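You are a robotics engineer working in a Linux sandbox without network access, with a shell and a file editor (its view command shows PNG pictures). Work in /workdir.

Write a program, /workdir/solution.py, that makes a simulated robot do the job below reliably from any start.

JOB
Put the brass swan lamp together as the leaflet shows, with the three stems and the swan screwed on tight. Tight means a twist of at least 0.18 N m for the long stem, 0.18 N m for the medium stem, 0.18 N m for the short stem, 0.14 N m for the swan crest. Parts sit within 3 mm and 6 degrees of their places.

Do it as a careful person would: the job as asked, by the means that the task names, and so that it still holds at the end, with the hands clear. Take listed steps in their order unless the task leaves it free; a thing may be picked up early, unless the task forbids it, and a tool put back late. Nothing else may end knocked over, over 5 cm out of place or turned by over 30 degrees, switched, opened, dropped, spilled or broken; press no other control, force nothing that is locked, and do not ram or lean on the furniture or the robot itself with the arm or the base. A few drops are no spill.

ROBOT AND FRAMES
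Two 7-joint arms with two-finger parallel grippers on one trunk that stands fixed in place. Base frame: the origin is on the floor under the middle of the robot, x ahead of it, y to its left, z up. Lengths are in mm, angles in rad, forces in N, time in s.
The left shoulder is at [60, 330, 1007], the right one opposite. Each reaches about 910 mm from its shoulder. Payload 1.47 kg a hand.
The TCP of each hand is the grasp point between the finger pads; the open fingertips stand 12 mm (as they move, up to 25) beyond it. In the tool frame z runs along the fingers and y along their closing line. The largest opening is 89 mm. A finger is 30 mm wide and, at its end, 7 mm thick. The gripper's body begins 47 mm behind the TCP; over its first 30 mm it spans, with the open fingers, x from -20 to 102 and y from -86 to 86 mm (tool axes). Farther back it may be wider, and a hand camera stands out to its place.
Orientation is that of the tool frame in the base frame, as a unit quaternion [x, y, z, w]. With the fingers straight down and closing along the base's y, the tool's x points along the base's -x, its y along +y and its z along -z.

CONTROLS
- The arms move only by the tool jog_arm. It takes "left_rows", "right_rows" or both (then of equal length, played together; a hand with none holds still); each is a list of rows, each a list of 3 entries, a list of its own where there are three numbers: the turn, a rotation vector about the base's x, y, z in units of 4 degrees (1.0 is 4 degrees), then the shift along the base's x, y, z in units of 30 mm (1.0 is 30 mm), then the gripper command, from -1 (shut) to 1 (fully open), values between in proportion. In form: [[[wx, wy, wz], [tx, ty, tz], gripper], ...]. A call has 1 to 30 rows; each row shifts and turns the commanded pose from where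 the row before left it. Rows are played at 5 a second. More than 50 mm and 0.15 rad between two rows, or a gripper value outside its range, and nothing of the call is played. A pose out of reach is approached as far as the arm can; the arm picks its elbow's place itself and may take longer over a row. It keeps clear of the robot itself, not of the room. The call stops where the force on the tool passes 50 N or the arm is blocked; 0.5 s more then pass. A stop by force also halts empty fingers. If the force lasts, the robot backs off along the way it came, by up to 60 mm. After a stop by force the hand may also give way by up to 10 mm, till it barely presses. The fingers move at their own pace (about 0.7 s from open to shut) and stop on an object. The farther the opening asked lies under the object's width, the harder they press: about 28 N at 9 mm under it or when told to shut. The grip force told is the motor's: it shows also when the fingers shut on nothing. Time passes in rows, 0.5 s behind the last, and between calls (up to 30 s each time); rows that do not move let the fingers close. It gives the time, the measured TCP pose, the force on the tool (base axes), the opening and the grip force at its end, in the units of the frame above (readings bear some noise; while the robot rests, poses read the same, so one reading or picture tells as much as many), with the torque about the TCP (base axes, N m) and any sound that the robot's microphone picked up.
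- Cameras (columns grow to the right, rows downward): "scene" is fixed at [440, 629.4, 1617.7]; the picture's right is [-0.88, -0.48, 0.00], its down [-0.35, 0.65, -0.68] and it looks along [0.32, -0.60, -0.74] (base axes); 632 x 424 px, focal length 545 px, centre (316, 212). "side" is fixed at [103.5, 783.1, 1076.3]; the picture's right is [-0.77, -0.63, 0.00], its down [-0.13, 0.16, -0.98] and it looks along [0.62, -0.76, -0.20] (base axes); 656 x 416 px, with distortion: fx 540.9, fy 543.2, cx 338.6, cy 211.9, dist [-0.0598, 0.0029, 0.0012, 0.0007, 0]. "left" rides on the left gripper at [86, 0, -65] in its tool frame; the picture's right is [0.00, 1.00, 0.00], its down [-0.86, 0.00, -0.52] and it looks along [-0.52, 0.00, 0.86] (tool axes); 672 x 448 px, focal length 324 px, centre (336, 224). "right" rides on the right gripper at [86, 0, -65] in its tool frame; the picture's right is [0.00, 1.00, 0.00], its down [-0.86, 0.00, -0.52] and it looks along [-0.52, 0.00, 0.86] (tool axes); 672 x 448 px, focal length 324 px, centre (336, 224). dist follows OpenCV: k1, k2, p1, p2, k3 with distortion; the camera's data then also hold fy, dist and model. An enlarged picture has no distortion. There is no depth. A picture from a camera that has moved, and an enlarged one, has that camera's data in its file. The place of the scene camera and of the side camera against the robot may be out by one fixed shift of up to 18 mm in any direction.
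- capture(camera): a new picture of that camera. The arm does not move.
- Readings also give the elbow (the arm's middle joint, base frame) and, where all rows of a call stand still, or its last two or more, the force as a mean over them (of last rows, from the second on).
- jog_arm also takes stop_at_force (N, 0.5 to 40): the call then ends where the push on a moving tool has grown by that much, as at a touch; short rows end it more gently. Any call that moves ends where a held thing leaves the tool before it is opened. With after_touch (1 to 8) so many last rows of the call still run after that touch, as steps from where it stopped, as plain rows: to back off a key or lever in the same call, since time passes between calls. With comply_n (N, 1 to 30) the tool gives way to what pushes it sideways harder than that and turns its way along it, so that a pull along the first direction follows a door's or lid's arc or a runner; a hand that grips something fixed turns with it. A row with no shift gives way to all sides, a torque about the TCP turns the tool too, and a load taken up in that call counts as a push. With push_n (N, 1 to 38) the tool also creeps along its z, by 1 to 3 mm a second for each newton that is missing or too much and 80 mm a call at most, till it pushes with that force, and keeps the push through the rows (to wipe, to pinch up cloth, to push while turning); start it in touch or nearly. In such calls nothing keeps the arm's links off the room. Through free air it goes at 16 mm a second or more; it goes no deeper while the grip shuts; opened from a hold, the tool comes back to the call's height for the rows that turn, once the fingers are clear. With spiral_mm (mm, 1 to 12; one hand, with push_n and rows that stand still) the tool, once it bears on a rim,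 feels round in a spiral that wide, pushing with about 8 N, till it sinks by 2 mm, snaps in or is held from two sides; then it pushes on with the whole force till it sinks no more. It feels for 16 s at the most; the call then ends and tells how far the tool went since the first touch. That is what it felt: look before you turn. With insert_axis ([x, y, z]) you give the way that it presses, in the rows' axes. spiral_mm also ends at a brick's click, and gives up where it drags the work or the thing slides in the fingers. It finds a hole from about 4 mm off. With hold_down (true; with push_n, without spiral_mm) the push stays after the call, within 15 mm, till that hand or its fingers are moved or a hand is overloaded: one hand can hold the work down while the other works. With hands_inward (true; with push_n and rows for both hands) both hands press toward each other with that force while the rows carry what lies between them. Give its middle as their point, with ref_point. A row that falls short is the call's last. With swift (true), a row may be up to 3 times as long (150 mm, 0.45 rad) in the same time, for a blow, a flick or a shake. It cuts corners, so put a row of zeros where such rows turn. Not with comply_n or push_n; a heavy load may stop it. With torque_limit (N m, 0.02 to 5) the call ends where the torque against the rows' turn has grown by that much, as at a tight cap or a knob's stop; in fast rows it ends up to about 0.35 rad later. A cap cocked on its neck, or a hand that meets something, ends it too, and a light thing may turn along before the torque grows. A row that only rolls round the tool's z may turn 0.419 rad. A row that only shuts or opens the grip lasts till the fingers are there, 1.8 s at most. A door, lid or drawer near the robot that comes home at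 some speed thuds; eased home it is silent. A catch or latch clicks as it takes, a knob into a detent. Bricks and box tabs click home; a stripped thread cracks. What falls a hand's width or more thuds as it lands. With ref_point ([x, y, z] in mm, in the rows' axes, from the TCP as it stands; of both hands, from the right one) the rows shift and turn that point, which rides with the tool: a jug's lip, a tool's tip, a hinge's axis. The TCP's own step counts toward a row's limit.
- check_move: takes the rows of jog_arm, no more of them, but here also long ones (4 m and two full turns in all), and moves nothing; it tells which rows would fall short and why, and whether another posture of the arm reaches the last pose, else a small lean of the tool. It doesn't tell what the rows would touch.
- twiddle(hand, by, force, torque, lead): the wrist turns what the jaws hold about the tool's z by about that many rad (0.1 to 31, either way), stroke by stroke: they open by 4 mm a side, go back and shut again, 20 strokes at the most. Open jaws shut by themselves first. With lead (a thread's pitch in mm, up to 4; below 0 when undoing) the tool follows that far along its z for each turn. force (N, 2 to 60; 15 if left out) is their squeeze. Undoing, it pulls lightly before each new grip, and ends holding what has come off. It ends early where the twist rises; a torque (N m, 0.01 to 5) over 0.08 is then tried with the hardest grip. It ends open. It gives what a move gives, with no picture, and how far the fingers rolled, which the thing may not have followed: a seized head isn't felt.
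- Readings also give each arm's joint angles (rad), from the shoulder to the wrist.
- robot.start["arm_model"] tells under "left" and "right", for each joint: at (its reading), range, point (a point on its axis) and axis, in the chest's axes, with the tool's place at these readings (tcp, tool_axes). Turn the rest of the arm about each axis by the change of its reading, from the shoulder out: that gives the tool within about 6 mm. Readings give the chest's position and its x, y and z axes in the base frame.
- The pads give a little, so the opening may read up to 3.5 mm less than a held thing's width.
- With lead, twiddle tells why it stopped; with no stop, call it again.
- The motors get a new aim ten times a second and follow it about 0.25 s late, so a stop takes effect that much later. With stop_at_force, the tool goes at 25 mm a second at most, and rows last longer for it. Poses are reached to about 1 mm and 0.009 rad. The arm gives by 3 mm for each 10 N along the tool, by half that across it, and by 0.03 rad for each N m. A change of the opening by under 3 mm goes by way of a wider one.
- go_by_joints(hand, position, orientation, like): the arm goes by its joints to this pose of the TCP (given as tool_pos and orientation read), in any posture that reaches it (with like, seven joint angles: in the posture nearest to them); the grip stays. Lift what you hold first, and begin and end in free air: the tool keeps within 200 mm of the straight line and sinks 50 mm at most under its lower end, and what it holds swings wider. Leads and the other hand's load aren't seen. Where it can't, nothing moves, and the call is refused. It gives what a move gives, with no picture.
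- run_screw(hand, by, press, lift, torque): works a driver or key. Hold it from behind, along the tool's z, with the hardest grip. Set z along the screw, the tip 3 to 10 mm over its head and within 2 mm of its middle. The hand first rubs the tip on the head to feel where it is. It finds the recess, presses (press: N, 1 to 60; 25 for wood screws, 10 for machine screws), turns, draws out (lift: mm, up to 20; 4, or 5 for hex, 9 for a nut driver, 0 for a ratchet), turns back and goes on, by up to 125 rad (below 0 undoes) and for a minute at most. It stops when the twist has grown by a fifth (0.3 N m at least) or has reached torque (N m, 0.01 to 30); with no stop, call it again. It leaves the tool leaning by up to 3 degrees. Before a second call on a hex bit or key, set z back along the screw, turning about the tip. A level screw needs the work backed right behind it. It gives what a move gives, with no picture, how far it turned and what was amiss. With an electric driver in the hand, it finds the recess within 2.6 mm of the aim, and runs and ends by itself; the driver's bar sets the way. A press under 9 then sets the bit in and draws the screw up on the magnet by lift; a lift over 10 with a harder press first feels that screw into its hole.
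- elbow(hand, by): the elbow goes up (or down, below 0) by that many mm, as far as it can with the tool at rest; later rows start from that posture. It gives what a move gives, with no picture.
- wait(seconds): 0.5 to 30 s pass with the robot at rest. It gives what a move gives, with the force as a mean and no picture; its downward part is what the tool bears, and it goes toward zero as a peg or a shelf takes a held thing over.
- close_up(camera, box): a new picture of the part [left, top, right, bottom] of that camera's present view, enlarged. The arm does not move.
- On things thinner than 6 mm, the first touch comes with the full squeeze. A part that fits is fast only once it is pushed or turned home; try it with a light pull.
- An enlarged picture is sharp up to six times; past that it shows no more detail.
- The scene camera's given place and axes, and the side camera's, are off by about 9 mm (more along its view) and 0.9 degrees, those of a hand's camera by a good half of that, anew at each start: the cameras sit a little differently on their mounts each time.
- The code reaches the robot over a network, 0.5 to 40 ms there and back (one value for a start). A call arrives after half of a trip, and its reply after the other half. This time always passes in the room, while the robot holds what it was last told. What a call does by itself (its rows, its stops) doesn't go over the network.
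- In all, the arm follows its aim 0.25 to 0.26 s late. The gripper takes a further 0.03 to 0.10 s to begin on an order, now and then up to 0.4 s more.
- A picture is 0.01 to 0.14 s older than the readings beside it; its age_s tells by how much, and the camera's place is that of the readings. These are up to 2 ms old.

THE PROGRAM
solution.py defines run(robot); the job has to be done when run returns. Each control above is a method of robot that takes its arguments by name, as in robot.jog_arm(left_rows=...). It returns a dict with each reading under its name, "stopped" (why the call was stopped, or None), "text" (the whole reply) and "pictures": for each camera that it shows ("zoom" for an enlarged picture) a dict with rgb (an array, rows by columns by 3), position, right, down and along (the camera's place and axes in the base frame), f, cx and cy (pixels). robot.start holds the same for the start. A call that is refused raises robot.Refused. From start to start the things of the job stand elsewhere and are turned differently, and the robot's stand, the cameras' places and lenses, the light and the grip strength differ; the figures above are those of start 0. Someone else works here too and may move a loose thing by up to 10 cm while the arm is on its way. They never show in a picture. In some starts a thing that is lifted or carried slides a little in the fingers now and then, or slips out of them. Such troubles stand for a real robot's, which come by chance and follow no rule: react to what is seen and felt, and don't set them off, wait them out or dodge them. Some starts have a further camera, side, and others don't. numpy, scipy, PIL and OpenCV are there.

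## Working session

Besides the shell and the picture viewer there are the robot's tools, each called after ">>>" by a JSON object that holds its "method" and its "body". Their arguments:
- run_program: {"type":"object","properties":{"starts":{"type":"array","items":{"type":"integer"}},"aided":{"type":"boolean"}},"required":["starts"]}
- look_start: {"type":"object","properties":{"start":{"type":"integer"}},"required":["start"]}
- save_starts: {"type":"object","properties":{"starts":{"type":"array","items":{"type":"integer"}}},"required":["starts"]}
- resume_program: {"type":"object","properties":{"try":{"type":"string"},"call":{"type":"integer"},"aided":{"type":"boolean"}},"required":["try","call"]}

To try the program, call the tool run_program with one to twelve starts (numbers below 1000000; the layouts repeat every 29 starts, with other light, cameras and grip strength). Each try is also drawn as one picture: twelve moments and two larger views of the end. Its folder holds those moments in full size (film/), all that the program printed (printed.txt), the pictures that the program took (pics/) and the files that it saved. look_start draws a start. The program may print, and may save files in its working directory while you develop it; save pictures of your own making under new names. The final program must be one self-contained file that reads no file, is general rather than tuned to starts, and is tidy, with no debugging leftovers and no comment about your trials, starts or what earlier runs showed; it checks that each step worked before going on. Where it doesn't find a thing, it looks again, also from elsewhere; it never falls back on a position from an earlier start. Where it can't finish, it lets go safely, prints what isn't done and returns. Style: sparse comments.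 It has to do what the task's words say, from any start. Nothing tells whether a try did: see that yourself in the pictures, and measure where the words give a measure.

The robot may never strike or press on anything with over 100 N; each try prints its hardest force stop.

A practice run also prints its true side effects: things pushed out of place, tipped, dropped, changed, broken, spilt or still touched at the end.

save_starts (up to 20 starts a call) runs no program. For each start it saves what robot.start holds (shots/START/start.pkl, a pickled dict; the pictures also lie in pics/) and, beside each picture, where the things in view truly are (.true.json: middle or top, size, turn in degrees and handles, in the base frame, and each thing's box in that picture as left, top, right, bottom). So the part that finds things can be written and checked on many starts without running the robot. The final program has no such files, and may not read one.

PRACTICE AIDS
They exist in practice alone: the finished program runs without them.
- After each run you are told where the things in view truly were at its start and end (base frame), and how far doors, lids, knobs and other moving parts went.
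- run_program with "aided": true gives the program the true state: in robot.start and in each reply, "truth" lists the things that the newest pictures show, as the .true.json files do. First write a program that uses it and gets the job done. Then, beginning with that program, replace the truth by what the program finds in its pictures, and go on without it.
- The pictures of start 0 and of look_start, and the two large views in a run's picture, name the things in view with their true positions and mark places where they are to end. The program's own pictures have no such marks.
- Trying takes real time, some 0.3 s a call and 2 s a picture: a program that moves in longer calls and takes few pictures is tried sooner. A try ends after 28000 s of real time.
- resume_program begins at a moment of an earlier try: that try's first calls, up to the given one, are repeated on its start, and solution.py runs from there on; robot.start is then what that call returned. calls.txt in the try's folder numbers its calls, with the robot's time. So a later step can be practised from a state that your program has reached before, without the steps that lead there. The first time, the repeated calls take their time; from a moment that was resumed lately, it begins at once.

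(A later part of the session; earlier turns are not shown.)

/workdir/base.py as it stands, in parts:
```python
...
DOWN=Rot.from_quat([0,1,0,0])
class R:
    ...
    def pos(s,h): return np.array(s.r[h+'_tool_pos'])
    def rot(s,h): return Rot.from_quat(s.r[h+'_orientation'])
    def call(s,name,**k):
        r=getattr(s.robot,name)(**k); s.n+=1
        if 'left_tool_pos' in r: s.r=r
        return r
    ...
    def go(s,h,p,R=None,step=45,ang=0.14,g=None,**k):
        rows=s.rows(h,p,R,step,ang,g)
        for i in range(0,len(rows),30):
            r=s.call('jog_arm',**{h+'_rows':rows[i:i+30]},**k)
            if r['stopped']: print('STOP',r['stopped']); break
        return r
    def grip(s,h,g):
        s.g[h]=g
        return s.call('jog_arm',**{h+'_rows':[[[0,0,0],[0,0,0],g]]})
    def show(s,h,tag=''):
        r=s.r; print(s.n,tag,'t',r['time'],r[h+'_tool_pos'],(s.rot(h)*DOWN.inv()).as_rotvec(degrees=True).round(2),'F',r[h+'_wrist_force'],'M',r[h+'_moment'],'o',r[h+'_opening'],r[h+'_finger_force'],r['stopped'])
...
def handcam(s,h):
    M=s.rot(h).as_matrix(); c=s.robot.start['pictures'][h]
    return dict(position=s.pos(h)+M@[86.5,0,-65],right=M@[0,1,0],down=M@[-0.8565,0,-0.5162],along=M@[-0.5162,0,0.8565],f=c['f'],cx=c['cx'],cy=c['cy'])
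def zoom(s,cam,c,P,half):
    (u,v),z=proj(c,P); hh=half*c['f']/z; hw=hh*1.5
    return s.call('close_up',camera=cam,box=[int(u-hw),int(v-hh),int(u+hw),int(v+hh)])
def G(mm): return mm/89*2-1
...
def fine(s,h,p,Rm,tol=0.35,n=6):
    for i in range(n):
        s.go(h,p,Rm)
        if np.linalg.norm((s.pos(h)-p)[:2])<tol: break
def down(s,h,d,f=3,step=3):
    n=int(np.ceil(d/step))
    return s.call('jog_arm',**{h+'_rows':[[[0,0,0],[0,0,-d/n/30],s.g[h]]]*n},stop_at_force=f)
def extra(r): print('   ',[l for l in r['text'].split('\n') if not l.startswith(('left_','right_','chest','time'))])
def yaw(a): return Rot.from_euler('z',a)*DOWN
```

```bash
cd /workdir && cut -c1-200 runs/006*/printed.txt
```

```text
2 grip t 220.1 [558.8, -67.7, 888.5] [  0.23  -0.23 -11.59] F [0.7, -0.3, 0.5] M [-0.12, 0.02, -0.02] o 28.8 27.8 None
3 wait t 222.6 [558.8, -67.7, 888.5] [  0.23  -0.23 -11.59] F [-0.2, -0.2, 0.4] M [0.15, 0.02, 0.0] o 28.8 27.4 None
4 wait t 225.1 [558.8, -67.7, 888.5] [  0.23  -0.23 -11.59] F [0.7, -0.4, 0.0] M [-0.18, 0.07, -0.01] o 28.8 28.2 None
5 wait t 227.6 [558.8, -67.7, 888.5] [  0.23  -0.23 -11.59] F [0.2, -1.5, 0.4] M [0.03, -0.02, -0.08] o 28.8 27.6 None
7 turn t 230.8 [558.8, -67.7, 888.5] [  0.23  -0.23 -12.29] F [0.5, 0.2, 0.6] M [-0.14, 0.02, 0.2] o 28.8 28.0 None
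9 turn t 234.0 [558.8, -67.7, 888.5] [  0.23  -0.34 -13.44] F [0.4, 1.3, 0.5] M [-0.11, 0.03, 0.2] o 28.8 28.3 None
   TRUE lamp foot [559.0, -68.0, 789.0] 38.0 0 [758.0, 820.0] {}
   TRUE long stem [559.0, -68.0, 859.0] 63.0 0 [811.0, 907.0] {}
12 turn t 237.2 [558.9, -67.7, 888.5] [  0.11  -0.34 -14.25] F [-0.1, 0.0, -0.9] M [0.06, -0.06, 0.22] o 28.8 27.5 None
14 turn t 240.4 [558.9, -67.7, 888.5] [  0.    -0.34 -15.29] F [0.1, -0.1, 0.9] M [0.06, -0.03, 0.15] o 28.8 27.6 None
16 turn t 243.6 [558.9, -67.7, 888.4] [  0.11  -0.34 -16.44] F [0.1, 0.4, 0.1] M [-0.15, 0.05, 0.2] o 28.8 27.7 None
18 turn t 246.8 [558.9, -67.7, 888.4] [  0.11  -0.34 -17.25] F [0.0, -0.3, -0.6] M [0.03, 0.0, 0.15] o 28.8 27.9 None
   TRUE lamp foot [559.0, -68.0, 789.0] 38.0 0 [758.0, 820.0] {}
   TRUE long stem [559.0, -68.0, 859.0] 60.0 0 [811.0, 907.0] {}
21 turn t 250.0 [558.9, -67.7, 888.4] [  0.    -0.46 -18.06] F [-0.5, 0.5, 2.2] M [-0.16, 0.05, 0.2] o 29.3 27.6 None
23 turn t 253.2 [559.0, -67.8, 888.4] [  0.    -0.46 -19.23] F [-0.1, -0.3, 3.9] M [-0.02, 0.03, 0.32] o 29.3 27.6 None
25 turn t 256.4 [558.9, -67.7, 888.4] [  0.    -0.46 -20.28] F [0.1, -0.3, 0.3] M [0.09, -0.04, 0.29] o 29.3 28.1 None
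27 turn t 259.6 [559.0, -67.8, 888.4] [  0.    -0.46 -21.43] F [-0.7, 0.1, -0.2] M [0.13, -0.05, 0.21] o 29.3 27.7 None
   TRUE lamp foot [558.0, -68.0, 789.0] 38.0 0 [758.0, 820.0] {}
   TRUE long stem [558.0, -68.0, 859.0] 57.0 0 [811.0, 907.0] {}
30 turn t 262.8 [559.0, -67.8, 888.4] [  0.    -0.46 -22.15] F [-0.3, -0.2, -0.4] M [0.15, -0.06, 0.18] o 29.3 27.6 None
32 turn t 266.0 [559.0, -67.8, 888.4] [  0.    -0.46 -23.07] F [0.4, -1.0, -0.2] M [-0.14, 0.01, 0.26] o 29.3 27.9 None
34 turn t 269.2 [559.1, -67.8, 888.4] [  0.    -0.46 -24.13] F [0.8, -1.0, 0.2] M [-0.02, -0.05, 0.26] o 29.3 27.4 None
36 turn t 272.4 [559.1, -67.9, 888.4] [  0.    -0.46 -25.18] F [0.5, 0.1, -0.1] M [-0.16, 0.06, 0.35] o 29.3 27.7 None
   TRUE lamp foot [558.0, -68.0, 789.0] 37.0 0 [758.0, 820.0] {}
   TRUE long stem [558.0, -68.0, 859.0] 55.0 0 [811.0, 907.0] {}
39 back t 275.6 [559.1, -67.9, 888.4] [  0.12  -0.23 -24.82] F [0.1, -0.1, 0.6] M [0.15, -0.06, -0.09] o 29.3 28.0 None
41 back t 278.8 [559.0, -67.8, 888.4] [  0.12  -0.23 -24.01] F [-0.8, 0.7, -0.9] M [-0.03, 0.05, -0.09] o 29.3 27.5 None
   TRUE lamp foot [558.0, -68.0, 789.0] 37.0 0 [758.0, 820.0] {}
   TRUE long stem [558.0, -68.0, 859.0] 55.0 0 [811.0, 907.0] {}
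44 back t 282.0 [559.0, -67.8, 888.4] [  0.12  -0.23 -23.07] F [0.8, 0.1, 0.0] M [0.15, -0.06, -0.2] o 29.3 28.4 None
46 back t 285.2 [559.0, -67.8, 888.4] [  0.12  -0.12 -22.01] F [1.0, -0.9, 0.8] M [0.01, -0.04, -0.25] o 28.8 28.1 None
48 back t 288.4 [559.0, -67.8, 888.4] [  0.12  -0.12 -21.09] F [-1.0, 0.1, -0.6] M [0.07, -0.01, -0.16] o 28.8 27.9 None
50 back t 291.6 [559.0, -67.7, 888.4] [  0.    -0.12 -20.17] F [0.4, 0.3, 0.8] M [0.18, -0.02, -0.17] o 28.8 27.1 None
   TRUE lamp foot [558.0, -68.0, 789.0] 38.0 0 [758.0, 820.0] {}
   TRUE long stem [558.0, -68.0, 859.0] 56.0 0 [811.0, 907.0] {}
53 back t 294.8 [559.0, -67.7, 888.4] [  0.    -0.12 -19.  ] F [0.0, -0.1, -0.1] M [0.13, -0.05, -0.24] o 29.1 28.2 None
55 back t 298.0 [559.0, -67.7, 888.4] [  0.    -0.12 -18.06] F [-0.4, -0.4, -0.1] M [0.11, -0.02, -0.18] o 29.1 28.2 None
57 back t 301.2 [559.0, -67.7, 888.4] [  0.    -0.12 -17.14] F [-0.3, 1.3, 1.0] M [-0.14, 0.04, -0.12] o 29.1 27.7 None
59 back t 304.4 [559.0, -67.7, 888.4] [  0.    -0.12 -15.87] F [-0.2, 0.5, -0.7] M [-0.15, 0.07, -0.13] o 29.1 27.6 None
   TRUE lamp foot [558.0, -68.0, 789.0] 38.0 0 [758.0, 820.0] {}
   TRUE long stem [558.0, -68.0, 859.0] 60.0 0 [811.0, 907.0] {}
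62 back t 307.6 [559.0, -67.7, 888.4] [  0.    -0.11 -15.17] F [0.6, 0.6, -0.4] M [-0.13, 0.03, -0.15] o 29.1 28.6 None
64 back t 310.9 [559.0, -67.7, 888.4] [  0.    -0.11 -13.89] F [0.5, 0.4, 0.5] M [0.14, -0.02, -0.2] o 29.1 27.6 None
66 back t 314.1 [559.0, -67.6, 888.4] [  0.    -0.11 -13.21] F [2.5, -2.7, 0.5] M [0.06, -0.02, -0.2] o 29.1 27.3 None
68 back t 317.2 [558.9, -67.6, 888.4] [  0.    -0.23 -11.93] F [2.0, -2.9, 0.2] M [0.12, -0.05, -0.13] o 29.1 28.0 None
   TRUE lamp foot [558.0, -67.0, 789.0] 38.0 0 [758.0, 820.0] {}
   TRUE long stem [558.0, -67.0, 859.0] 64.0 0 [811.0, 907.0] {}
70 tw0.30 t 334.8 [558.5, -67.5, 888.3] [ 0.   -0.35 35.53] F [-0.1, 0.2, -0.2] M [0.0, 0.02, 0.0] o 44.3 0.0 the twist at the wrist rose to the torque asked for
    ['fingers rolled: 0.017', 'strokes: 2', 'stopped: the twist at the wrist rose to the torque asked for']
   TRUE lamp foot [558.0, -68.0, 789.0] 38.0 0 [758.0, 820.0] {}
   TRUE drip dish [559.0, -67.0, 802.0] -90.0 0 [793.0, 811.0] {}
   TRUE long stem [558.0, -68.0, 859.0] 61.0 0 [811.0, 907.0] {}
72 tw0.40 t 346.3 [558.1, -67.7, 888.2] [ 0.   -0.23 30.02] F [0.5, 0.1, -0.3] M [0.0, 0.02, -0.05] o 44.3 0.0 the twist at the wrist rose to the torque asked for
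    ['fingers rolled: 0.017', 'strokes: 2', 'stopped: the twist at the wrist rose to the torque asked for']
   TRUE lamp foot [558.0, -68.0, 789.0] 38.0 0 [758.0, 820.0] {}
   TRUE drip dish [559.0, -67.0, 802.0] -90.0 0 [793.0, 811.0] {}
   TRUE long stem [558.0, -68.0, 859.0] 55.0 0 [811.0, 907.0] {}
74 tw0.50 t 359.2 [557.7, -67.6, 888.2] [ 0.34 -0.11 -0.23] F [-0.1, -0.3, 0.5] M [-0.02, 0.01, 0.0] o 45.0 0.0 the twist at the wrist rose to the torque asked for
    ['fingers rolled: 0.384', 'strokes: 2', 'stopped: the twist at the wrist rose to the torque asked for']
   TRUE lamp foot [558.0, -68.0, 789.0] 38.0 0 [758.0, 820.0] {}
   TRUE drip dish [559.0, -67.0, 802.0] -90.0 0 [793.0, 811.0] {}
   TRUE long stem [558.0, -68.0, 859.0] 54.0 0 [811.0, 907.0] {}
76 tw0.70 t 373.2 [557.7, -67.4, 888.4] [  0.12  -0.23 -25.29] F [0.4, 0.0, 0.1] M [0.01, 0.0, 0.0] o 45.0 0.0 None
    ['fingers rolled: 1.501', 'strokes: 2']
   TRUE lamp foot [558.0, -68.0, 789.0] 15.0 0 [758.0, 820.0] {}
   TRUE drip dish [559.0, -68.0, 802.0] -113.0 0 [793.0, 811.0] {}
   TRUE long stem [558.0, -68.0, 859.0] 30.0 0 [811.0, 907.0] {}
80 weigh t 378.3 [554.6, -66.6, 891.1] [  0.46   0.46 -25.65] F [-0.1, -0.6, -24.3] M [0.0, 0.04, -0.04] o 29.0 27.8 None
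   TRUE lamp foot [555.0, -66.0, 790.0] 12.0 0 [759.0, 822.0] {}
   TRUE drip dish [556.0, -67.0, 803.0] -116.0 0 [794.0, 813.0] {}
   TRUE long stem [555.0, -67.0, 860.0] 27.0 0 [812.0, 908.0] {}
```

```bash
cd /workdir && cat base.py > solution.py; cat >> solution.py <<'EOF'
GR={'drip dish':(4,25),'long stem':(61,30),'lotus collar':(1.5,50),'medium stem':(41,28),'five-spout oil bowl':(7,25),'short stem':(21,22),'swan crest':(1.5,27)}
def run(robot):
    s=R(robot); T={t['name']:t for t in robot.start['truth']}; log=[]
    def snap(h,tag,P=None,half=None):
        r=s.call('capture',camera=h) if P is None else zoom(s,h,handcam(s,h),P,half)
        for t in r['truth']: T[t['name']]=t
        log.append(dict(tag=tag,h=h,pic=list(r['pictures'].values())[0],pos=s.pos(h),quat=s.rot(h).as_quat(),truth=dict(T),opening=s.r[h+'_opening']))
    SG={'left':1,'right':-1}
    for h in SG:
        for x,y,z,a in ((420,130,1080,15),(440,380,1080,15),(620,250,1080,35)):
            s.go(h,[x,SG[h]*y,z],Rot.from_euler('y',a,degrees=True)*DOWN); s.show(h,'survey'); print(s.r[h+'_joint angles'])
            snap(h,'survey')
        s.go(h,[350,SG[h]*420,1080],yaw(SG[h]*np.pi/2))
    for n,(tip,w) in GR.items():
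        P=np.array(T[n]['centre'])
        h='left' if P[1]>0 else 'right'
        if np.hypot(P[0]-60,abs(P[1])-330)>705: continue
        a=SG[h]*np.pi/2
        if 'swan' in n: a=a+(np.radians(T[n]['yaw'])-a+np.pi/2)%np.pi-np.pi/2
        for k in range(3):
            s.go(h,[P[0],P[1],920],yaw(a),g=1); snap(h,'over '+n)
            Q=np.array(T[n]['centre'])
            if np.linalg.norm(P-Q)<2: break
            print('MOVED',n,P,Q,T[n]); P=Q
        snap(h,'zoom '+n,P,max(T[n]['size'][2]*0.55,T[n]['size'][0]*0.6,30))
        s.grip(h,G(w+22))
        fine(s,h,[P[0],P[1],758+tip+24.5],yaw(a),0.6,3)
        s.grip(h,-1); p0=s.pos(h); o=s.r[h+'_opening']
        def rel(tag):
            t=T[n]; d=np.array(t['centre'])-s.pos(h)-(P-p0)
            print('SLID' if np.abs(d).max()>1.3 or t['tilt']>1 else 'ok',n,tag,'t',s.r['time'],s.rot(h).inv().apply(d).round(1),t['tilt'],t['yaw'],o,s.r[h+'_opening'],s.r[h+'_finger_force'],s.r[h+'_wrist_force'])
        r=s.go(h,[P[0],P[1],p0[2]+115],yaw(a),step=20); snap(h,'held '+n); rel('lift')
        if r['stopped']: extra(r)
        r=s.go(h,[500,SG[h]*100,p0[2]+115],yaw(a),step=25)
        if r['stopped']: extra(r)
        r=s.go(h,[P[0],P[1],p0[2]+115],yaw(a),step=25)
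        if r['stopped']: extra(r)
        snap(h,'heldzoom '+n,s.pos(h)+P-p0,45); rel('carry')
        if s.r[h+'_opening']>10:
            fine(s,h,p0+[0,0,14],yaw(a),0.6,3); down(s,h,16,4,2)
        s.grip(h,G(w+22)); s.go(h,[P[0],P[1],950]); s.go(h,[350,SG[h]*420,1080],yaw(SG[h]*np.pi/2))
    pickle.dump(log,open('log.pkl','wb'))
EOF
```

```text
(no output)
```

>>> {"method": "run_program", "body": {"starts": [1,2,3,4,5,6,7,8,9,10,11,12], "aided": true}}

```text
start 1: the program crashed; ended at 151 s after 135 calls; force stops 0; side effects: lamp swan is still touched; picture: runs/007_start1/film.png
truly, at the start (base frame, mm): lamp foot middle [402.0, 132.0, 789.0], turned -99.0 degrees; drip dish middle [598.0, 273.0, 767.0], turned -91.0 degrees; lotus collar middle [465.0, 366.0, 764.0], turned -91.0 degrees; five-spout oil bowl middle [583.0, -97.0, 769.0], turned -91.0 degrees; long stem middle [532.0, -4.0, 806.0], turned -10.0 degrees; medium stem middle [467.0, 2.0, 801.0], turned 168.0 degrees; short stem middle [527.0, -318.0, 779.0], turned 101.0 degrees; swan crest middle [649.0, -226.0, 785.0], turned -57.0 degrees; green felt board middle [528.0, 94.0, 753.0], turned -91.0 degrees
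truly, at the end (base frame, mm): lamp foot middle [402.0, 132.0, 789.0], turned -99.0 degrees; drip dish middle [597.0, 273.0, 767.0], turned -96.0 degrees; lotus collar middle [465.0, 367.0, 764.0], turned -90.0 degrees; five-spout oil bowl middle [578.0, -95.0, 769.0], turned -95.0 degrees; long stem middle [533.0, -8.0, 806.0], turned -13.0 degrees; medium stem middle [467.0, 0.0, 801.0], turned 167.0 degrees; short stem middle [529.0, -318.0, 779.0], turned 97.0 degrees; swan crest middle [651.0, -222.0, 898.0], turned -53.0 degrees; green felt board middle [528.0, 94.0, 753.0], turned -91.0 degrees
SLID lotus collar lift t 70.6 [  0.5  -1.2 116.1] 0 -90.0 47.6 37.3 0.1 [1.0, 0.7, -0.1]
STOP stopped in row 3 (left hand): the held thing left the tool; the commanded pose is now the measured one
    ["left joints allow a turn about the tool's z of: [1.222, -5.585]", 'stopped in row 3 (left hand): the held thing left the tool; the commanded pose is now the measured one']
SLID lotus collar carry t 72.5 [  0.3  -0.3 114.6] 0 -90.0 47.6 0.1 20.9 [0.5, 1.1, -0.4]
SLID medium stem lift t 85.0 [ 1.7 -0.5  1. ] 0 167.0 27.2 27.2 27.9 [-0.2, 0.3, -1.6]
SLID medium stem carry t 88.1 [ 1.3 -0.7  1.5] 0 167.0 27.2 27.2 28.0 [0.6, 0.0, -1.5]
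SLID five-spout oil bowl lift t 107.7 [ 1.1 -5.4 -0.3] 0 -92.0 26.1 26.1 27.9 [-0.3, -0.3, -1.9]
SLID five-spout oil bowl carry t 110.5 [ 1.4 -5.1  0.8] 0 -95.0 26.1 26.1 27.4 [0.2, -0.5, -2.4]
STOP stopped in row 6 (right hand): the held thing left the tool; the commanded pose is now the measured one
SLID short stem lift t 128.5 [ 0.6  1.  98.3] 0 97.0 22.2 0.0 22.3 [-0.3, -1.0, 0.9]
    ["right joints allow a turn about the tool's z of: [5.411, -1.396]", 'stopped in row 6 (right hand): the held thing left the tool; the commanded pose is now the measured one']
SLID short stem carry t 133.2 [ -1.    2.4 112.7] 0 97.0 22.2 0.0 23.3 [0.4, 0.6, -1.1]
ok swan crest lift t 146.1 [-0.2 -0.5 -0.4] 1 -57.0 26.8 26.8 28.1 [-0.4, 0.7, -2.5]
Traceback (most recent call last):
  File "solution.py", line 90, in run
    snap(h,'heldzoom '+n,s.pos(h)+P-p0,45); rel('carry')
    ~~~~^^^^^^^^^^^^^^^^^^^^^^^^^^^^^^^^^^
  File "solution.py", line 57, in snap
    r=s.call('capture',camera=h) if P is None else zoom(s,h,handcam(s,h),P,half)
                                                   ~~~~^^^^^^^^^^^^^^^^^^^^^^^^^
  File "solution.py", line 37, in zoom
    return s.call('close_up',camera=cam,box=[int(u-hw),int(v-hh),int(u+hw),int(v+hh)])
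           ~~~~~~^^^^^^^^^^^^^^^^^^^^^^^^^^^^^^^^^^^^^^^^^^^^^^^^^^^^^^^^^^^^^^^^^^^^^
  File "solution.py", line 10, in call
    r=getattr(s.robot,name)(**k); s.n+=1
Refused: 505 is not a number from 0 to 448

start 2: the program crashed; ended at 163 s after 134 calls; force stops 0; side effects: lamp swan is still touched; picture: runs/007_start2/film.png
truly, at the start (base frame, mm): lamp foot middle [450.0, -202.0, 789.0], turned 114.0 degrees; drip dish middle [636.0, -9.0, 767.0], turned -91.0 degrees; lotus collar middle [502.0, 82.0, 764.0], turned -91.0 degrees; five-spout oil bowl middle [627.0, -379.0, 769.0], turned -91.0 degrees; long stem middle [479.0, -75.0, 806.0], turned 87.0 degrees; medium stem middle [717.0, -459.0, 801.0], turned 128.0 degrees; short stem middle [433.0, -365.0, 779.0], turned 162.0 degrees; swan crest middle [636.0, -274.0, 785.0], turned 31.0 degrees; green felt board middle [569.0, -188.0, 753.0], turned -91.0 degrees
truly, at the end (base frame, mm): lamp foot middle [450.0, -202.0, 789.0], turned 114.0 degrees; drip dish middle [635.0, -9.0, 767.0], turned -91.0 degrees; lotus collar middle [503.0, 83.0, 764.0], turned -90.0 degrees; five-spout oil bowl middle [620.0, -379.0, 769.0], turned -90.0 degrees; long stem middle [480.0, -76.0, 806.0], turned 87.0 degrees; medium stem middle [718.0, -460.0, 801.0], turned 128.0 degrees; short stem middle [433.0, -366.0, 779.0], turned 162.0 degrees; swan crest middle [636.0, -272.0, 901.0], turned 32.0 degrees; green felt board middle [569.0, -188.0, 753.0], turned -91.0 degrees; swan lamp leaflet middle [912.0, 64.0, 873.0], turned -73.0 degrees
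-0.02, 0.01] o 88.6 0.1 None
[1.349, -0.393, -1.208, 1.784, -0.312, 1.766, -2.948]
12 survey t 14.9 [565.7, -291.5, 1080.9] [-0.12 28.82  0.  ] F [-0.4, -0.4, 0.4] M [0.04, -0.07, -0.02] o 88.6 0.0 None
[3.004, -0.948, -2.136, 0.387, -0.675, 2.443, -2.833]
ok drip dish lift t 28.0 [ 0.4 -0.   0.4] 0 -91.0 26.0 26.0 27.8 [0.1, -0.7, -1.9]
ok drip dish carry t 31.8 [ 0.1  0.4 -0.2] 0 -91.0 26.0 26.0 28.1 [0.7, 0.1, -1.8]
ok long stem lift t 48.9 [-0.4 -0.5  0. ] 1 87.0 29.1 29.1 28.2 [0.2, -0.2, -3.7]
ok long stem carry t 50.7 [-0.9  0.1  0.4] 1 87.0 29.1 29.1 27.8 [-0.2, -0.2, -3.9]
ok lotus collar lift t 67.8 [-1.   0.1  0.2] 1 -91.0 47.4 47.4 27.9 [0.6, -0.3, -2.0]
ok lotus collar carry t 69.4 [-0.8  0.8 -0. ] 0 -90.0 47.4 47.4 27.9 [-0.7, -0.3, -1.3]
ok medium stem lift t 87.8 [-0.4  0.4 -0.2] 1 128.0 27.9 27.9 28.1 [0.5, -0.3, -2.1]
ok medium stem carry t 95.6 [-0.3  0.6 -0.5] 1 128.0 27.9 27.9 27.6 [1.4, 0.6, -1.9]
SLID five-spout oil bowl lift t 111.5 [-0.3 -6.2 -0.4] 0 -90.0 26.0 26.0 27.6 [0.6, -0.2, -3.1]
SLID five-spout oil bowl carry t 118.0 [-0.6 -5.5  0.4] 0 -90.0 26.0 26.0 28.3 [-0.8, 0.0, -1.9]
ok short stem lift t 133.5 [ 0.3  0.1 -1. ] 1 162.0 21.6 21.6 27.6 [-0.3, 0.1, 0.0]
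ok short stem carry t 139.1 [ 0.7  0.3 -1. ] 1 162.0 21.6 21.6 28.0 [0.5, 0.7, -1.1]
ok swan crest lift t 158.2 [ 0.3 -0.1 -0.1] 0 31.0 26.9 26.9 27.5 [-0.6, -0.7, -0.7]
Traceback (most recent call last):
  File "solution.py", line 90, in run
    snap(h,'heldzoom '+n,s.pos(h)+P-p0,45); rel('carry')
    ~~~~^^^^^^^^^^^^^^^^^^^^^^^^^^^^^^^^^^
  File "solution.py", line 57, in snap
    r=s.call('capture',camera=h) if P is None else zoom(s,h,handcam(s,h),P,half)
                                                   ~~~~^^^^^^^^^^^^^^^^^^^^^^^^^
  File "solution.py", line 37, in zoom
    return s.call('close_up',camera=cam,box=[int(u-hw),int(v-hh),int(u+hw),int(v+hh)])
           ~~~~~~^^^^^^^^^^^^^^^^^^^^^^^^^^^^^^^^^^^^^^^^^^^^^^^^^^^^^^^^^^^^^^^^^^^^^
  File "solution.py", line 10, in call
    r=getattr(s.robot,name)(**k); s.n+=1
Refused: 507 is not a number from 0 to 448

start 3: the program crashed; ended at 164 s after 137 calls; force stops 0; side effects: lamp swan is still touched; picture: runs/007_start3/film.png
truly, at the start (base frame, mm): lamp foot middle [664.0, -59.0, 789.0], turned -117.0 degrees; drip dish middle [644.0, 110.0, 767.0], turned -90.0 degrees; lotus collar middle [509.0, 199.0, 764.0], turned -90.0 degrees; five-spout oil bowl middle [642.0, -260.0, 769.0], turned -90.0 degrees; long stem middle [583.0, 205.0, 806.0], turned -156.0 degrees; medium stem middle [557.0, -365.0, 801.0], turned 116.0 degrees; short stem middle [500.0, -92.0, 779.0], turned -132.0 degrees; swan crest middle [621.0, -460.0, 785.0], turned 88.0 degrees; green felt board middle [581.0, -71.0, 753.0], turned -90.0 degrees
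truly, at the end (base frame, mm): lamp foot middle [664.0, -59.0, 789.0], turned -117.0 degrees; drip dish middle [646.0, 108.0, 767.0], turned -90.0 degrees; lotus collar middle [509.0, 205.0, 764.0], turned -86.0 degrees; five-spout oil bowl middle [634.0, -260.0, 769.0], turned -92.0 degrees; long stem middle [583.0, 206.0, 806.0], turned -162.0 degrees; medium stem middle [557.0, -363.0, 801.0], turned 116.0 degrees; short stem middle [501.0, -94.0, 779.0], turned -132.0 degrees; swan crest middle [622.0, -462.0, 896.0], turned 89.0 degrees; green felt board middle [581.0, -71.0, 753.0], turned -90.0 degrees
  0.2] 0 -90.0 26.1 26.1 26.1 [-0.6, 0.8, -1.9]
SLID drip dish carry t 30.2 [ 0.6 -2.1  0.8] 0 -90.0 26.1 26.1 26.7 [0.6, 0.5, -3.3]
ok long stem lift t 50.2 [-0.5  0.2  0.2] 1 -156.0 30.1 30.1 25.4 [0.5, -0.2, -3.8]
ok long stem carry t 53.8 [-0.3 -0.1  0.8] 0 -160.0 30.1 29.5 26.3 [0.3, 0.7, -3.2]
STOP stopped in row 6 (left hand): the held thing left the tool; the commanded pose is now the measured one
SLID lotus collar lift t 73.1 [-6.   2.4 79.7] 0 -86.0 47.4 0.2 20.6 [0.4, 1.2, 0.7]
    ["left joints allow a turn about the tool's z of: [1.571, -5.061]", 'stopped in row 6 (left hand): the held thing left the tool; the commanded pose is now the measured one']
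SLID lotus collar carry t 76.0 [ -7.2  -0.9 112.2] 0 -86.0 47.4 0.2 21.0 [0.0, 0.1, 0.0]
ok medium stem lift t 88.1 [-0.4  0.1 -0.1] 1 116.0 27.2 27.2 25.9 [0.9, 0.8, -2.0]
ok medium stem carry t 93.6 [-0.7  0.1 -0.5] 0 116.0 27.2 27.2 26.2 [-0.4, -0.2, -3.4]
SLID five-spout oil bowl lift t 111.6 [-0.6 -7.7  0.3] 1 -92.0 26.1 26.1 25.6 [0.5, 0.1, -2.9]
SLID five-spout oil bowl carry t 116.5 [-0.3 -6.9  0.3] 0 -92.0 26.1 26.1 25.5 [-0.6, 0.2, -2.9]
ok short stem lift t 133.8 [ 0.2  0.1 -0.1] 0 -133.0 21.6 21.6 26.2 [0.0, -0.2, -0.9]
ok short stem carry t 135.3 [ 0.1  0.6 -0.4] 0 -132.0 21.6 21.6 25.9 [0.0, 0.4, -1.5]
ok swan crest lift t 156.4 [ 0.4 -0.7 -0.3] 0 89.0 27.2 27.2 25.4 [0.5, -1.3, -1.3]
Traceback (most recent call last):
  File "solution.py", line 90, in run
    snap(h,'heldzoom '+n,s.pos(h)+P-p0,45); rel('carry')
    ~~~~^^^^^^^^^^^^^^^^^^^^^^^^^^^^^^^^^^
  File "solution.py", line 57, in snap
    r=s.call('capture',camera=h) if P is None else zoom(s,h,handcam(s,h),P,half)
                                                   ~~~~^^^^^^^^^^^^^^^^^^^^^^^^^
  File "solution.py", line 37, in zoom
    return s.call('close_up',camera=cam,box=[int(u-hw),int(v-hh),int(u+hw),int(v+hh)])
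           ~~~~~~^^^^^^^^^^^^^^^^^^^^^^^^^^^^^^^^^^^^^^^^^^^^^^^^^^^^^^^^^^^^^^^^^^^^^
  File "solution.py", line 10, in call
    r=getattr(s.robot,name)(**k); s.n+=1
Refused: 504 is not a number from 0 to 448

start 4: the program crashed; ended at 160 s after 139 calls; force stops 0; side effects: lamp swan is still touched; picture: runs/007_start4/film.png
truly, at the start (base frame, mm): lamp foot middle [655.0, 26.0, 789.0], turned -19.0 degrees; drip dish middle [631.0, 199.0, 767.0], turned -91.0 degrees; lotus collar middle [497.0, 292.0, 764.0], turned -91.0 degrees; five-spout oil bowl middle [618.0, -171.0, 769.0], turned -91.0 degrees; long stem middle [671.0, 291.0, 806.0], turned 108.0 degrees; medium stem middle [449.0, 102.0, 801.0], turned 41.0 degrees; short stem middle [423.0, -315.0, 779.0], turned -7.0 degrees; swan crest middle [410.0, -241.0, 785.0], turned -97.0 degrees; green felt board middle [562.0, 20.0, 753.0], turned -91.0 degrees
truly, at the end (base frame, mm): lamp foot middle [655.0, 26.0, 789.0], turned -19.0 degrees; drip dish middle [631.0, 198.0, 767.0], turned -94.0 degrees; lotus collar middle [497.0, 292.0, 764.0], turned -91.0 degrees; five-spout oil bowl middle [613.0, -173.0, 769.0], turned -95.0 degrees; long stem middle [673.0, 291.0, 806.0], turned 108.0 degrees; medium stem middle [450.0, 101.0, 801.0], turned 39.0 degrees; short stem middle [423.0, -316.0, 779.0], turned -7.0 degrees; swan crest middle [409.0, -243.0, 903.0], turned -98.0 degrees; green felt board middle [562.0, 20.0, 753.0], turned -91.0 degrees
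3, -4.1]
ok lotus collar lift t 77.8 [ 0.1  0.2 -0.7] 1 -91.0 47.6 47.6 27.8 [-0.7, 0.2, -2.1]
ok lotus collar carry t 82.0 [ 0.5  0.2 -0.3] 1 -91.0 47.6 47.6 27.9 [-0.3, -0.4, -2.2]
ok medium stem lift t 99.2 [ 0.1 -0.   0.4] 1 40.0 27.6 27.6 28.0 [-0.6, 0.5, -1.7]
ok medium stem carry t 101.5 [ 0.3  0.1 -0.1] 0 40.0 27.6 27.6 27.7 [0.0, -0.1, -2.4]
STOP stopped in row 6 (right hand): the held thing left the tool; the commanded pose is now the measured one
SLID five-spout oil bowl lift t 121.3 [ -1.6  -5.1 114.4] 0 -95.0 26.0 0.3 22.9 [-0.3, 0.3, -0.6]
    ["right joints allow a turn about the tool's z of: [4.887, -1.571]", 'stopped in row 6 (right hand): the held thing left the tool; the commanded pose is now the measured one']
STOP stopped in row 1 (right hand): the held thing left the tool; the commanded pose is now the measured one
    ["right joints allow a turn about the tool's z of: [4.887, -1.571]", 'stopped in row 1 (right hand): the held thing left the tool; the commanded pose is now the measured one']
SLID five-spout oil bowl carry t 122.7 [  0.7  -7.1 114.2] 0 -95.0 26.0 0.3 23.5 [-0.6, 0.0, -0.4]
ok short stem lift t 135.2 [-0.5  1.2 -0.6] 0 -7.0 21.6 21.6 28.1 [-0.2, -0.8, -1.6]
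ok short stem carry t 140.2 [-0.6  0.7 -0.2] 0 -7.0 21.6 21.6 27.8 [0.2, -0.8, -0.6]
ok swan crest lift t 156.1 [0.  0.4 0.3] 1 -98.0 26.9 26.9 27.7 [-0.2, 0.0, -1.2]
Traceback (most recent call last):
  File "solution.py", line 90, in run
    snap(h,'heldzoom '+n,s.pos(h)+P-p0,45); rel('carry')
    ~~~~^^^^^^^^^^^^^^^^^^^^^^^^^^^^^^^^^^
  File "solution.py", line 57, in snap
    r=s.call('capture',camera=h) if P is None else zoom(s,h,handcam(s,h),P,half)
                                                   ~~~~^^^^^^^^^^^^^^^^^^^^^^^^^
  File "solution.py", line 37, in zoom
    return s.call('close_up',camera=cam,box=[int(u-hw),int(v-hh),int(u+hw),int(v+hh)])
           ~~~~~~^^^^^^^^^^^^^^^^^^^^^^^^^^^^^^^^^^^^^^^^^^^^^^^^^^^^^^^^^^^^^^^^^^^^^
  File "solution.py", line 10, in call
    r=getattr(s.robot,name)(**k); s.n+=1
Refused: 503 is not a number from 0 to 448

start 5: the program crashed; ended at 162 s after 135 calls; force stops 0; side effects: lamp swan is still touched; picture: runs/007_start5/film.png
truly, at the start (base frame, mm): lamp foot middle [631.0, 74.0, 789.0], turned 87.0 degrees; drip dish middle [703.0, 250.0, 767.0], turned -92.0 degrees; lotus collar middle [571.0, 344.0, 764.0], turned -92.0 degrees; five-spout oil bowl middle [684.0, -120.0, 769.0], turned -92.0 degrees; long stem middle [514.0, 268.0, 806.0], turned 69.0 degrees; medium stem middle [594.0, -111.0, 801.0], turned 18.0 degrees; short stem middle [592.0, -50.0, 779.0], turned 12.0 degrees; swan crest middle [489.0, -90.0, 785.0], turned -57.0 degrees; green felt board middle [631.0, 72.0, 753.0], turned -92.0 degrees
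truly, at the end (base frame, mm): lamp foot middle [631.0, 74.0, 789.0], turned 87.0 degrees; drip dish middle [703.0, 250.0, 767.0], turned -94.0 degrees; lotus collar middle [571.0, 344.0, 764.0], turned -91.0 degrees; five-spout oil bowl middle [677.0, -119.0, 769.0], turned -91.0 degrees; long stem middle [514.0, 268.0, 806.0], turned 69.0 degrees; medium stem middle [595.0, -111.0, 801.0], turned 18.0 degrees; short stem middle [593.0, -49.0, 779.0], turned 12.0 degrees; swan crest middle [488.0, -90.0, 901.0], turned -57.0 degrees; green felt board middle [631.0, 72.0, 753.0], turned -92.0 degrees
0.8] M [-0.05, 0.0, 0.03] o 88.7 0.1 None
[1.161, -0.25, -1.119, 1.784, -0.204, 1.737, -3.067]
12 survey t 14.0 [566.8, -289.4, 1078.7] [-0.12 28.96 -0.58] F [-0.5, -0.3, 0.2] M [0.01, 0.0, 0.01] o 88.7 0.1 None
[3.021, -0.935, -2.253, 0.391, -0.585, 2.426, -2.843]
ok drip dish lift t 26.4 [-0.  -0.5 -0.5] 0 -92.0 26.3 26.3 27.9 [-0.3, 0.5, -1.1]
ok drip dish carry t 31.8 [ 1.1 -0.5  0.5] 0 -94.0 26.3 26.3 27.8 [0.6, -0.2, -3.1]
ok long stem lift t 50.6 [-1.1  0.2  0.1] 1 69.0 29.7 29.7 28.0 [0.3, 0.1, -4.0]
ok long stem carry t 54.8 [-0.5  0.4 -0. ] 1 69.0 29.7 29.7 27.7 [0.6, -0.2, -4.1]
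ok lotus collar lift t 71.0 [-0.2  0.6  0.1] 0 -91.0 47.8 47.8 28.1 [0.0, 0.6, -1.8]
ok lotus collar carry t 76.4 [0.  0.6 0.1] 1 -92.0 47.8 47.8 28.0 [0.9, -0.6, -2.7]
ok medium stem lift t 92.9 [ 0.4  1.1 -0. ] 1 18.0 27.7 27.7 28.2 [0.0, 0.4, -2.5]
ok medium stem carry t 95.5 [ 0.9  0.2 -0.3] 1 18.0 27.7 27.7 27.8 [0.4, 0.8, -1.9]
SLID five-spout oil bowl lift t 115.2 [ 0.1 -7.  -0.3] 0 -91.0 26.0 26.0 28.4 [1.0, -0.6, -1.6]
SLID five-spout oil bowl carry t 119.7 [-0.  -7.7  0.2] 0 -92.0 26.0 26.0 28.4 [0.3, 0.3, -1.4]
ok short stem lift t 140.4 [ 0.3  1.  -0.1] 0 12.0 21.2 21.2 28.0 [-0.5, 0.8, -1.1]
ok short stem carry t 143.6 [ 0.6  0.7 -0.7] 0 12.0 21.2 21.2 28.2 [-0.4, 0.7, -1.1]
ok swan crest lift t 160.9 [ 1.2  0.5 -0.2] 1 -57.0 26.8 26.8 28.0 [-0.4, -0.6, -0.6]
Traceback (most recent call last):
  File "solution.py", line 90, in run
    snap(h,'heldzoom '+n,s.pos(h)+P-p0,45); rel('carry')
    ~~~~^^^^^^^^^^^^^^^^^^^^^^^^^^^^^^^^^^
  File "solution.py", line 57, in snap
    r=s.call('capture',camera=h) if P is None else zoom(s,h,handcam(s,h),P,half)
                                                   ~~~~^^^^^^^^^^^^^^^^^^^^^^^^^
  File "solution.py", line 37, in zoom
    return s.call('close_up',camera=cam,box=[int(u-hw),int(v-hh),int(u+hw),int(v+hh)])
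           ~~~~~~^^^^^^^^^^^^^^^^^^^^^^^^^^^^^^^^^^^^^^^^^^^^^^^^^^^^^^^^^^^^^^^^^^^^^
  File "solution.py", line 10, in call
    r=getattr(s.robot,name)(**k); s.n+=1
Refused: 504 is not a number from 0 to 448

start 6: the program crashed; ended at 172 s after 142 calls; force stops 0; side effects: lamp swan is still touched; picture: runs/007_start6/film.png
truly, at the start (base frame, mm): lamp foot middle [648.0, -224.0, 789.0], turned 100.0 degrees; drip dish middle [659.0, -6.0, 767.0], turned -91.0 degrees; lotus collar middle [525.0, 87.0, 764.0], turned -91.0 degrees; five-spout oil bowl middle [646.0, -375.0, 769.0], turned -91.0 degrees; long stem middle [510.0, 18.0, 806.0], turned -101.0 degrees; medium stem middle [444.0, -42.0, 801.0], turned 149.0 degrees; short stem middle [492.0, -136.0, 779.0], turned 26.0 degrees; swan crest middle [492.0, -250.0, 785.0], turned -130.0 degrees; green felt board middle [590.0, -184.0, 753.0], turned -91.0 degrees
truly, at the end (base frame, mm): lamp foot middle [648.0, -224.0, 789.0], turned 100.0 degrees; drip dish middle [659.0, -5.0, 767.0], turned -91.0 degrees; lotus collar middle [524.0, 89.0, 764.0], turned -90.0 degrees; five-spout oil bowl middle [641.0, -377.0, 769.0], turned -90.0 degrees; long stem middle [510.0, 18.0, 806.0], turned -101.0 degrees; medium stem middle [445.0, -42.0, 801.0], turned 148.0 degrees; short stem middle [491.0, -137.0, 779.0], turned 26.0 degrees; swan crest middle [491.0, -251.0, 899.0], turned -130.0 degrees; green felt board middle [590.0, -184.0, 753.0], turned -91.0 degrees
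 -0.01, 0.0] o 89.0 0.0 None
[1.48, -0.55, -1.223, 1.761, -0.431, 1.831, -2.833]
12 survey t 14.5 [564.8, -286.7, 1079.1] [-0.12 29.18  0.  ] F [0.0, -0.4, 0.4] M [0.01, 0.0, 0.0] o 89.0 0.0 None
[3.019, -0.967, -2.082, 0.361, -0.726, 2.463, -2.819]
ok drip dish lift t 29.2 [ 0.5 -0.8  0.3] 1 -91.0 26.0 26.0 27.8 [0.4, 0.1, -2.9]
ok drip dish carry t 33.7 [ 0.3 -0.4 -0. ] 0 -92.0 26.0 26.0 28.8 [-0.2, -0.2, -3.0]
ok long stem lift t 53.5 [ 0.  -0.1 -0.2] 0 -101.0 30.2 30.2 28.2 [-0.2, -0.4, -4.8]
ok long stem carry t 56.4 [ 0.6  0.5 -0.1] 0 -101.0 30.2 30.2 27.8 [0.2, 0.7, -3.1]
ok lotus collar lift t 76.3 [ 0.2 -0.9 -0.2] 1 -90.0 47.6 47.6 28.4 [0.3, 0.6, -1.2]
SLID lotus collar carry t 78.3 [-0.4 -1.4 -0.1] 0 -90.0 47.6 47.6 27.6 [-0.7, -0.5, -2.0]
ok medium stem lift t 96.8 [-0.2 -0.6  0.4] 0 149.0 27.6 27.6 27.7 [-0.5, -0.4, -1.2]
ok medium stem carry t 99.6 [-0.9 -0.  -0.5] 0 149.0 27.6 27.6 27.9 [-0.2, 1.2, -1.9]
SLID five-spout oil bowl lift t 120.2 [-1.9 -4.2 -0.7] 0 -90.0 25.8 25.8 27.6 [-0.5, -0.9, -2.1]
SLID five-spout oil bowl carry t 126.5 [-2.3 -4.4 -0.8] 0 -90.0 25.8 25.8 27.7 [0.0, 0.1, -2.2]
ok short stem lift t 145.4 [-0.3 -0.5 -0.3] 0 26.0 22.1 22.1 28.5 [-0.9, -0.3, -1.0]
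ok short stem carry t 147.5 [-0.6 -0.2 -0.1] 1 26.0 22.1 22.1 27.6 [-0.1, 0.0, 0.1]
ok swan crest lift t 168.1 [-0.4  0.5  0.1] 1 -130.0 27.0 27.0 27.3 [0.7, 0.6, -1.0]
Traceback (most recent call last):
  File "solution.py", line 90, in run
    snap(h,'heldzoom '+n,s.pos(h)+P-p0,45); rel('carry')
    ~~~~^^^^^^^^^^^^^^^^^^^^^^^^^^^^^^^^^^
  File "solution.py", line 57, in snap
    r=s.call('capture',camera=h) if P is None else zoom(s,h,handcam(s,h),P,half)
                                                   ~~~~^^^^^^^^^^^^^^^^^^^^^^^^^
  File "solution.py", line 37, in zoom
    return s.call('close_up',camera=cam,box=[int(u-hw),int(v-hh),int(u+hw),int(v+hh)])
           ~~~~~~^^^^^^^^^^^^^^^^^^^^^^^^^^^^^^^^^^^^^^^^^^^^^^^^^^^^^^^^^^^^^^^^^^^^^
  File "solution.py", line 10, in call
    r=getattr(s.robot,name)(**k); s.n+=1
Refused: 508 is not a number from 0 to 448

start 7: the program crashed; ended at 163 s after 135 calls; force stops 0; side effects: lamp swan is still touched; picture: runs/007_start7/film.png
truly, at the start (base frame, mm): lamp foot middle [704.0, 18.0, 789.0], turned 102.0 degrees; drip dish middle [680.0, 184.0, 767.0], turned -87.0 degrees; lotus collar middle [540.0, 267.0, 764.0], turned -87.0 degrees; five-spout oil bowl middle [693.0, -186.0, 769.0], turned -87.0 degrees; long stem middle [492.0, 94.0, 806.0], turned -68.0 degrees; medium stem middle [556.0, 62.0, 801.0], turned 133.0 degrees; short stem middle [566.0, -370.0, 779.0], turned 42.0 degrees; swan crest middle [617.0, -272.0, 785.0], turned 9.0 degrees; green felt board middle [624.0, 1.0, 753.0], turned -87.0 degrees
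truly, at the end (base frame, mm): lamp foot middle [704.0, 18.0, 789.0], turned 102.0 degrees; drip dish middle [682.0, 183.0, 767.0], turned -87.0 degrees; lotus collar middle [507.0, 215.0, 764.0], turned -80.0 degrees; five-spout oil bowl middle [687.0, -185.0, 769.0], turned -86.0 degrees; long stem middle [494.0, 91.0, 806.0], turned -60.0 degrees; medium stem middle [554.0, 63.0, 801.0], turned 133.0 degrees; short stem middle [566.0, -370.0, 779.0], turned 40.0 degrees; swan crest middle [616.0, -268.0, 900.0], turned 13.0 degrees; green felt board middle [624.0, 1.0, 753.0], turned -87.0 degrees
] 0 -87.0 25.9 25.9 27.5 [0.2, 0.5, -1.9]
ok drip dish carry t 29.7 [0.4 0.2 0.1] 0 -87.0 25.9 25.9 28.4 [-0.6, 0.5, -2.4]
STOP stopped in row 6 (left hand): the held thing left the tool; the commanded pose is now the measured one
SLID long stem lift t 50.1 [  1.7   0.6 107.7] 0 -60.0 29.6 0.0 23.2 [-0.6, -0.5, -0.1]
    ["left joints allow a turn about the tool's z of: [1.92, -4.712]", 'stopped in row 6 (left hand): the held thing left the tool; the commanded pose is now the measured one']
SLID long stem carry t 51.6 [  2.8  -1.9 115.4] 0 -60.0 29.6 0.0 22.1 [-0.3, -1.1, -0.3]
SLID lotus collar lift t 66.7 [ 51.2  35.6 114.5] 0 -80.0 0.0 0.0 15.9 [0.0, -0.6, -0.6]
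SLID lotus collar carry t 70.8 [ 53.9  35.5 117.4] 0 -80.0 0.0 0.0 16.0 [0.1, 0.5, -0.7]
ok medium stem lift t 84.2 [-0.3 -0.1  0.1] 0 133.0 27.6 27.6 27.5 [0.3, -0.2, -2.1]
ok medium stem carry t 87.3 [0.3 0.5 0.1] 0 133.0 27.6 27.6 27.4 [-0.2, 0.4, -2.0]
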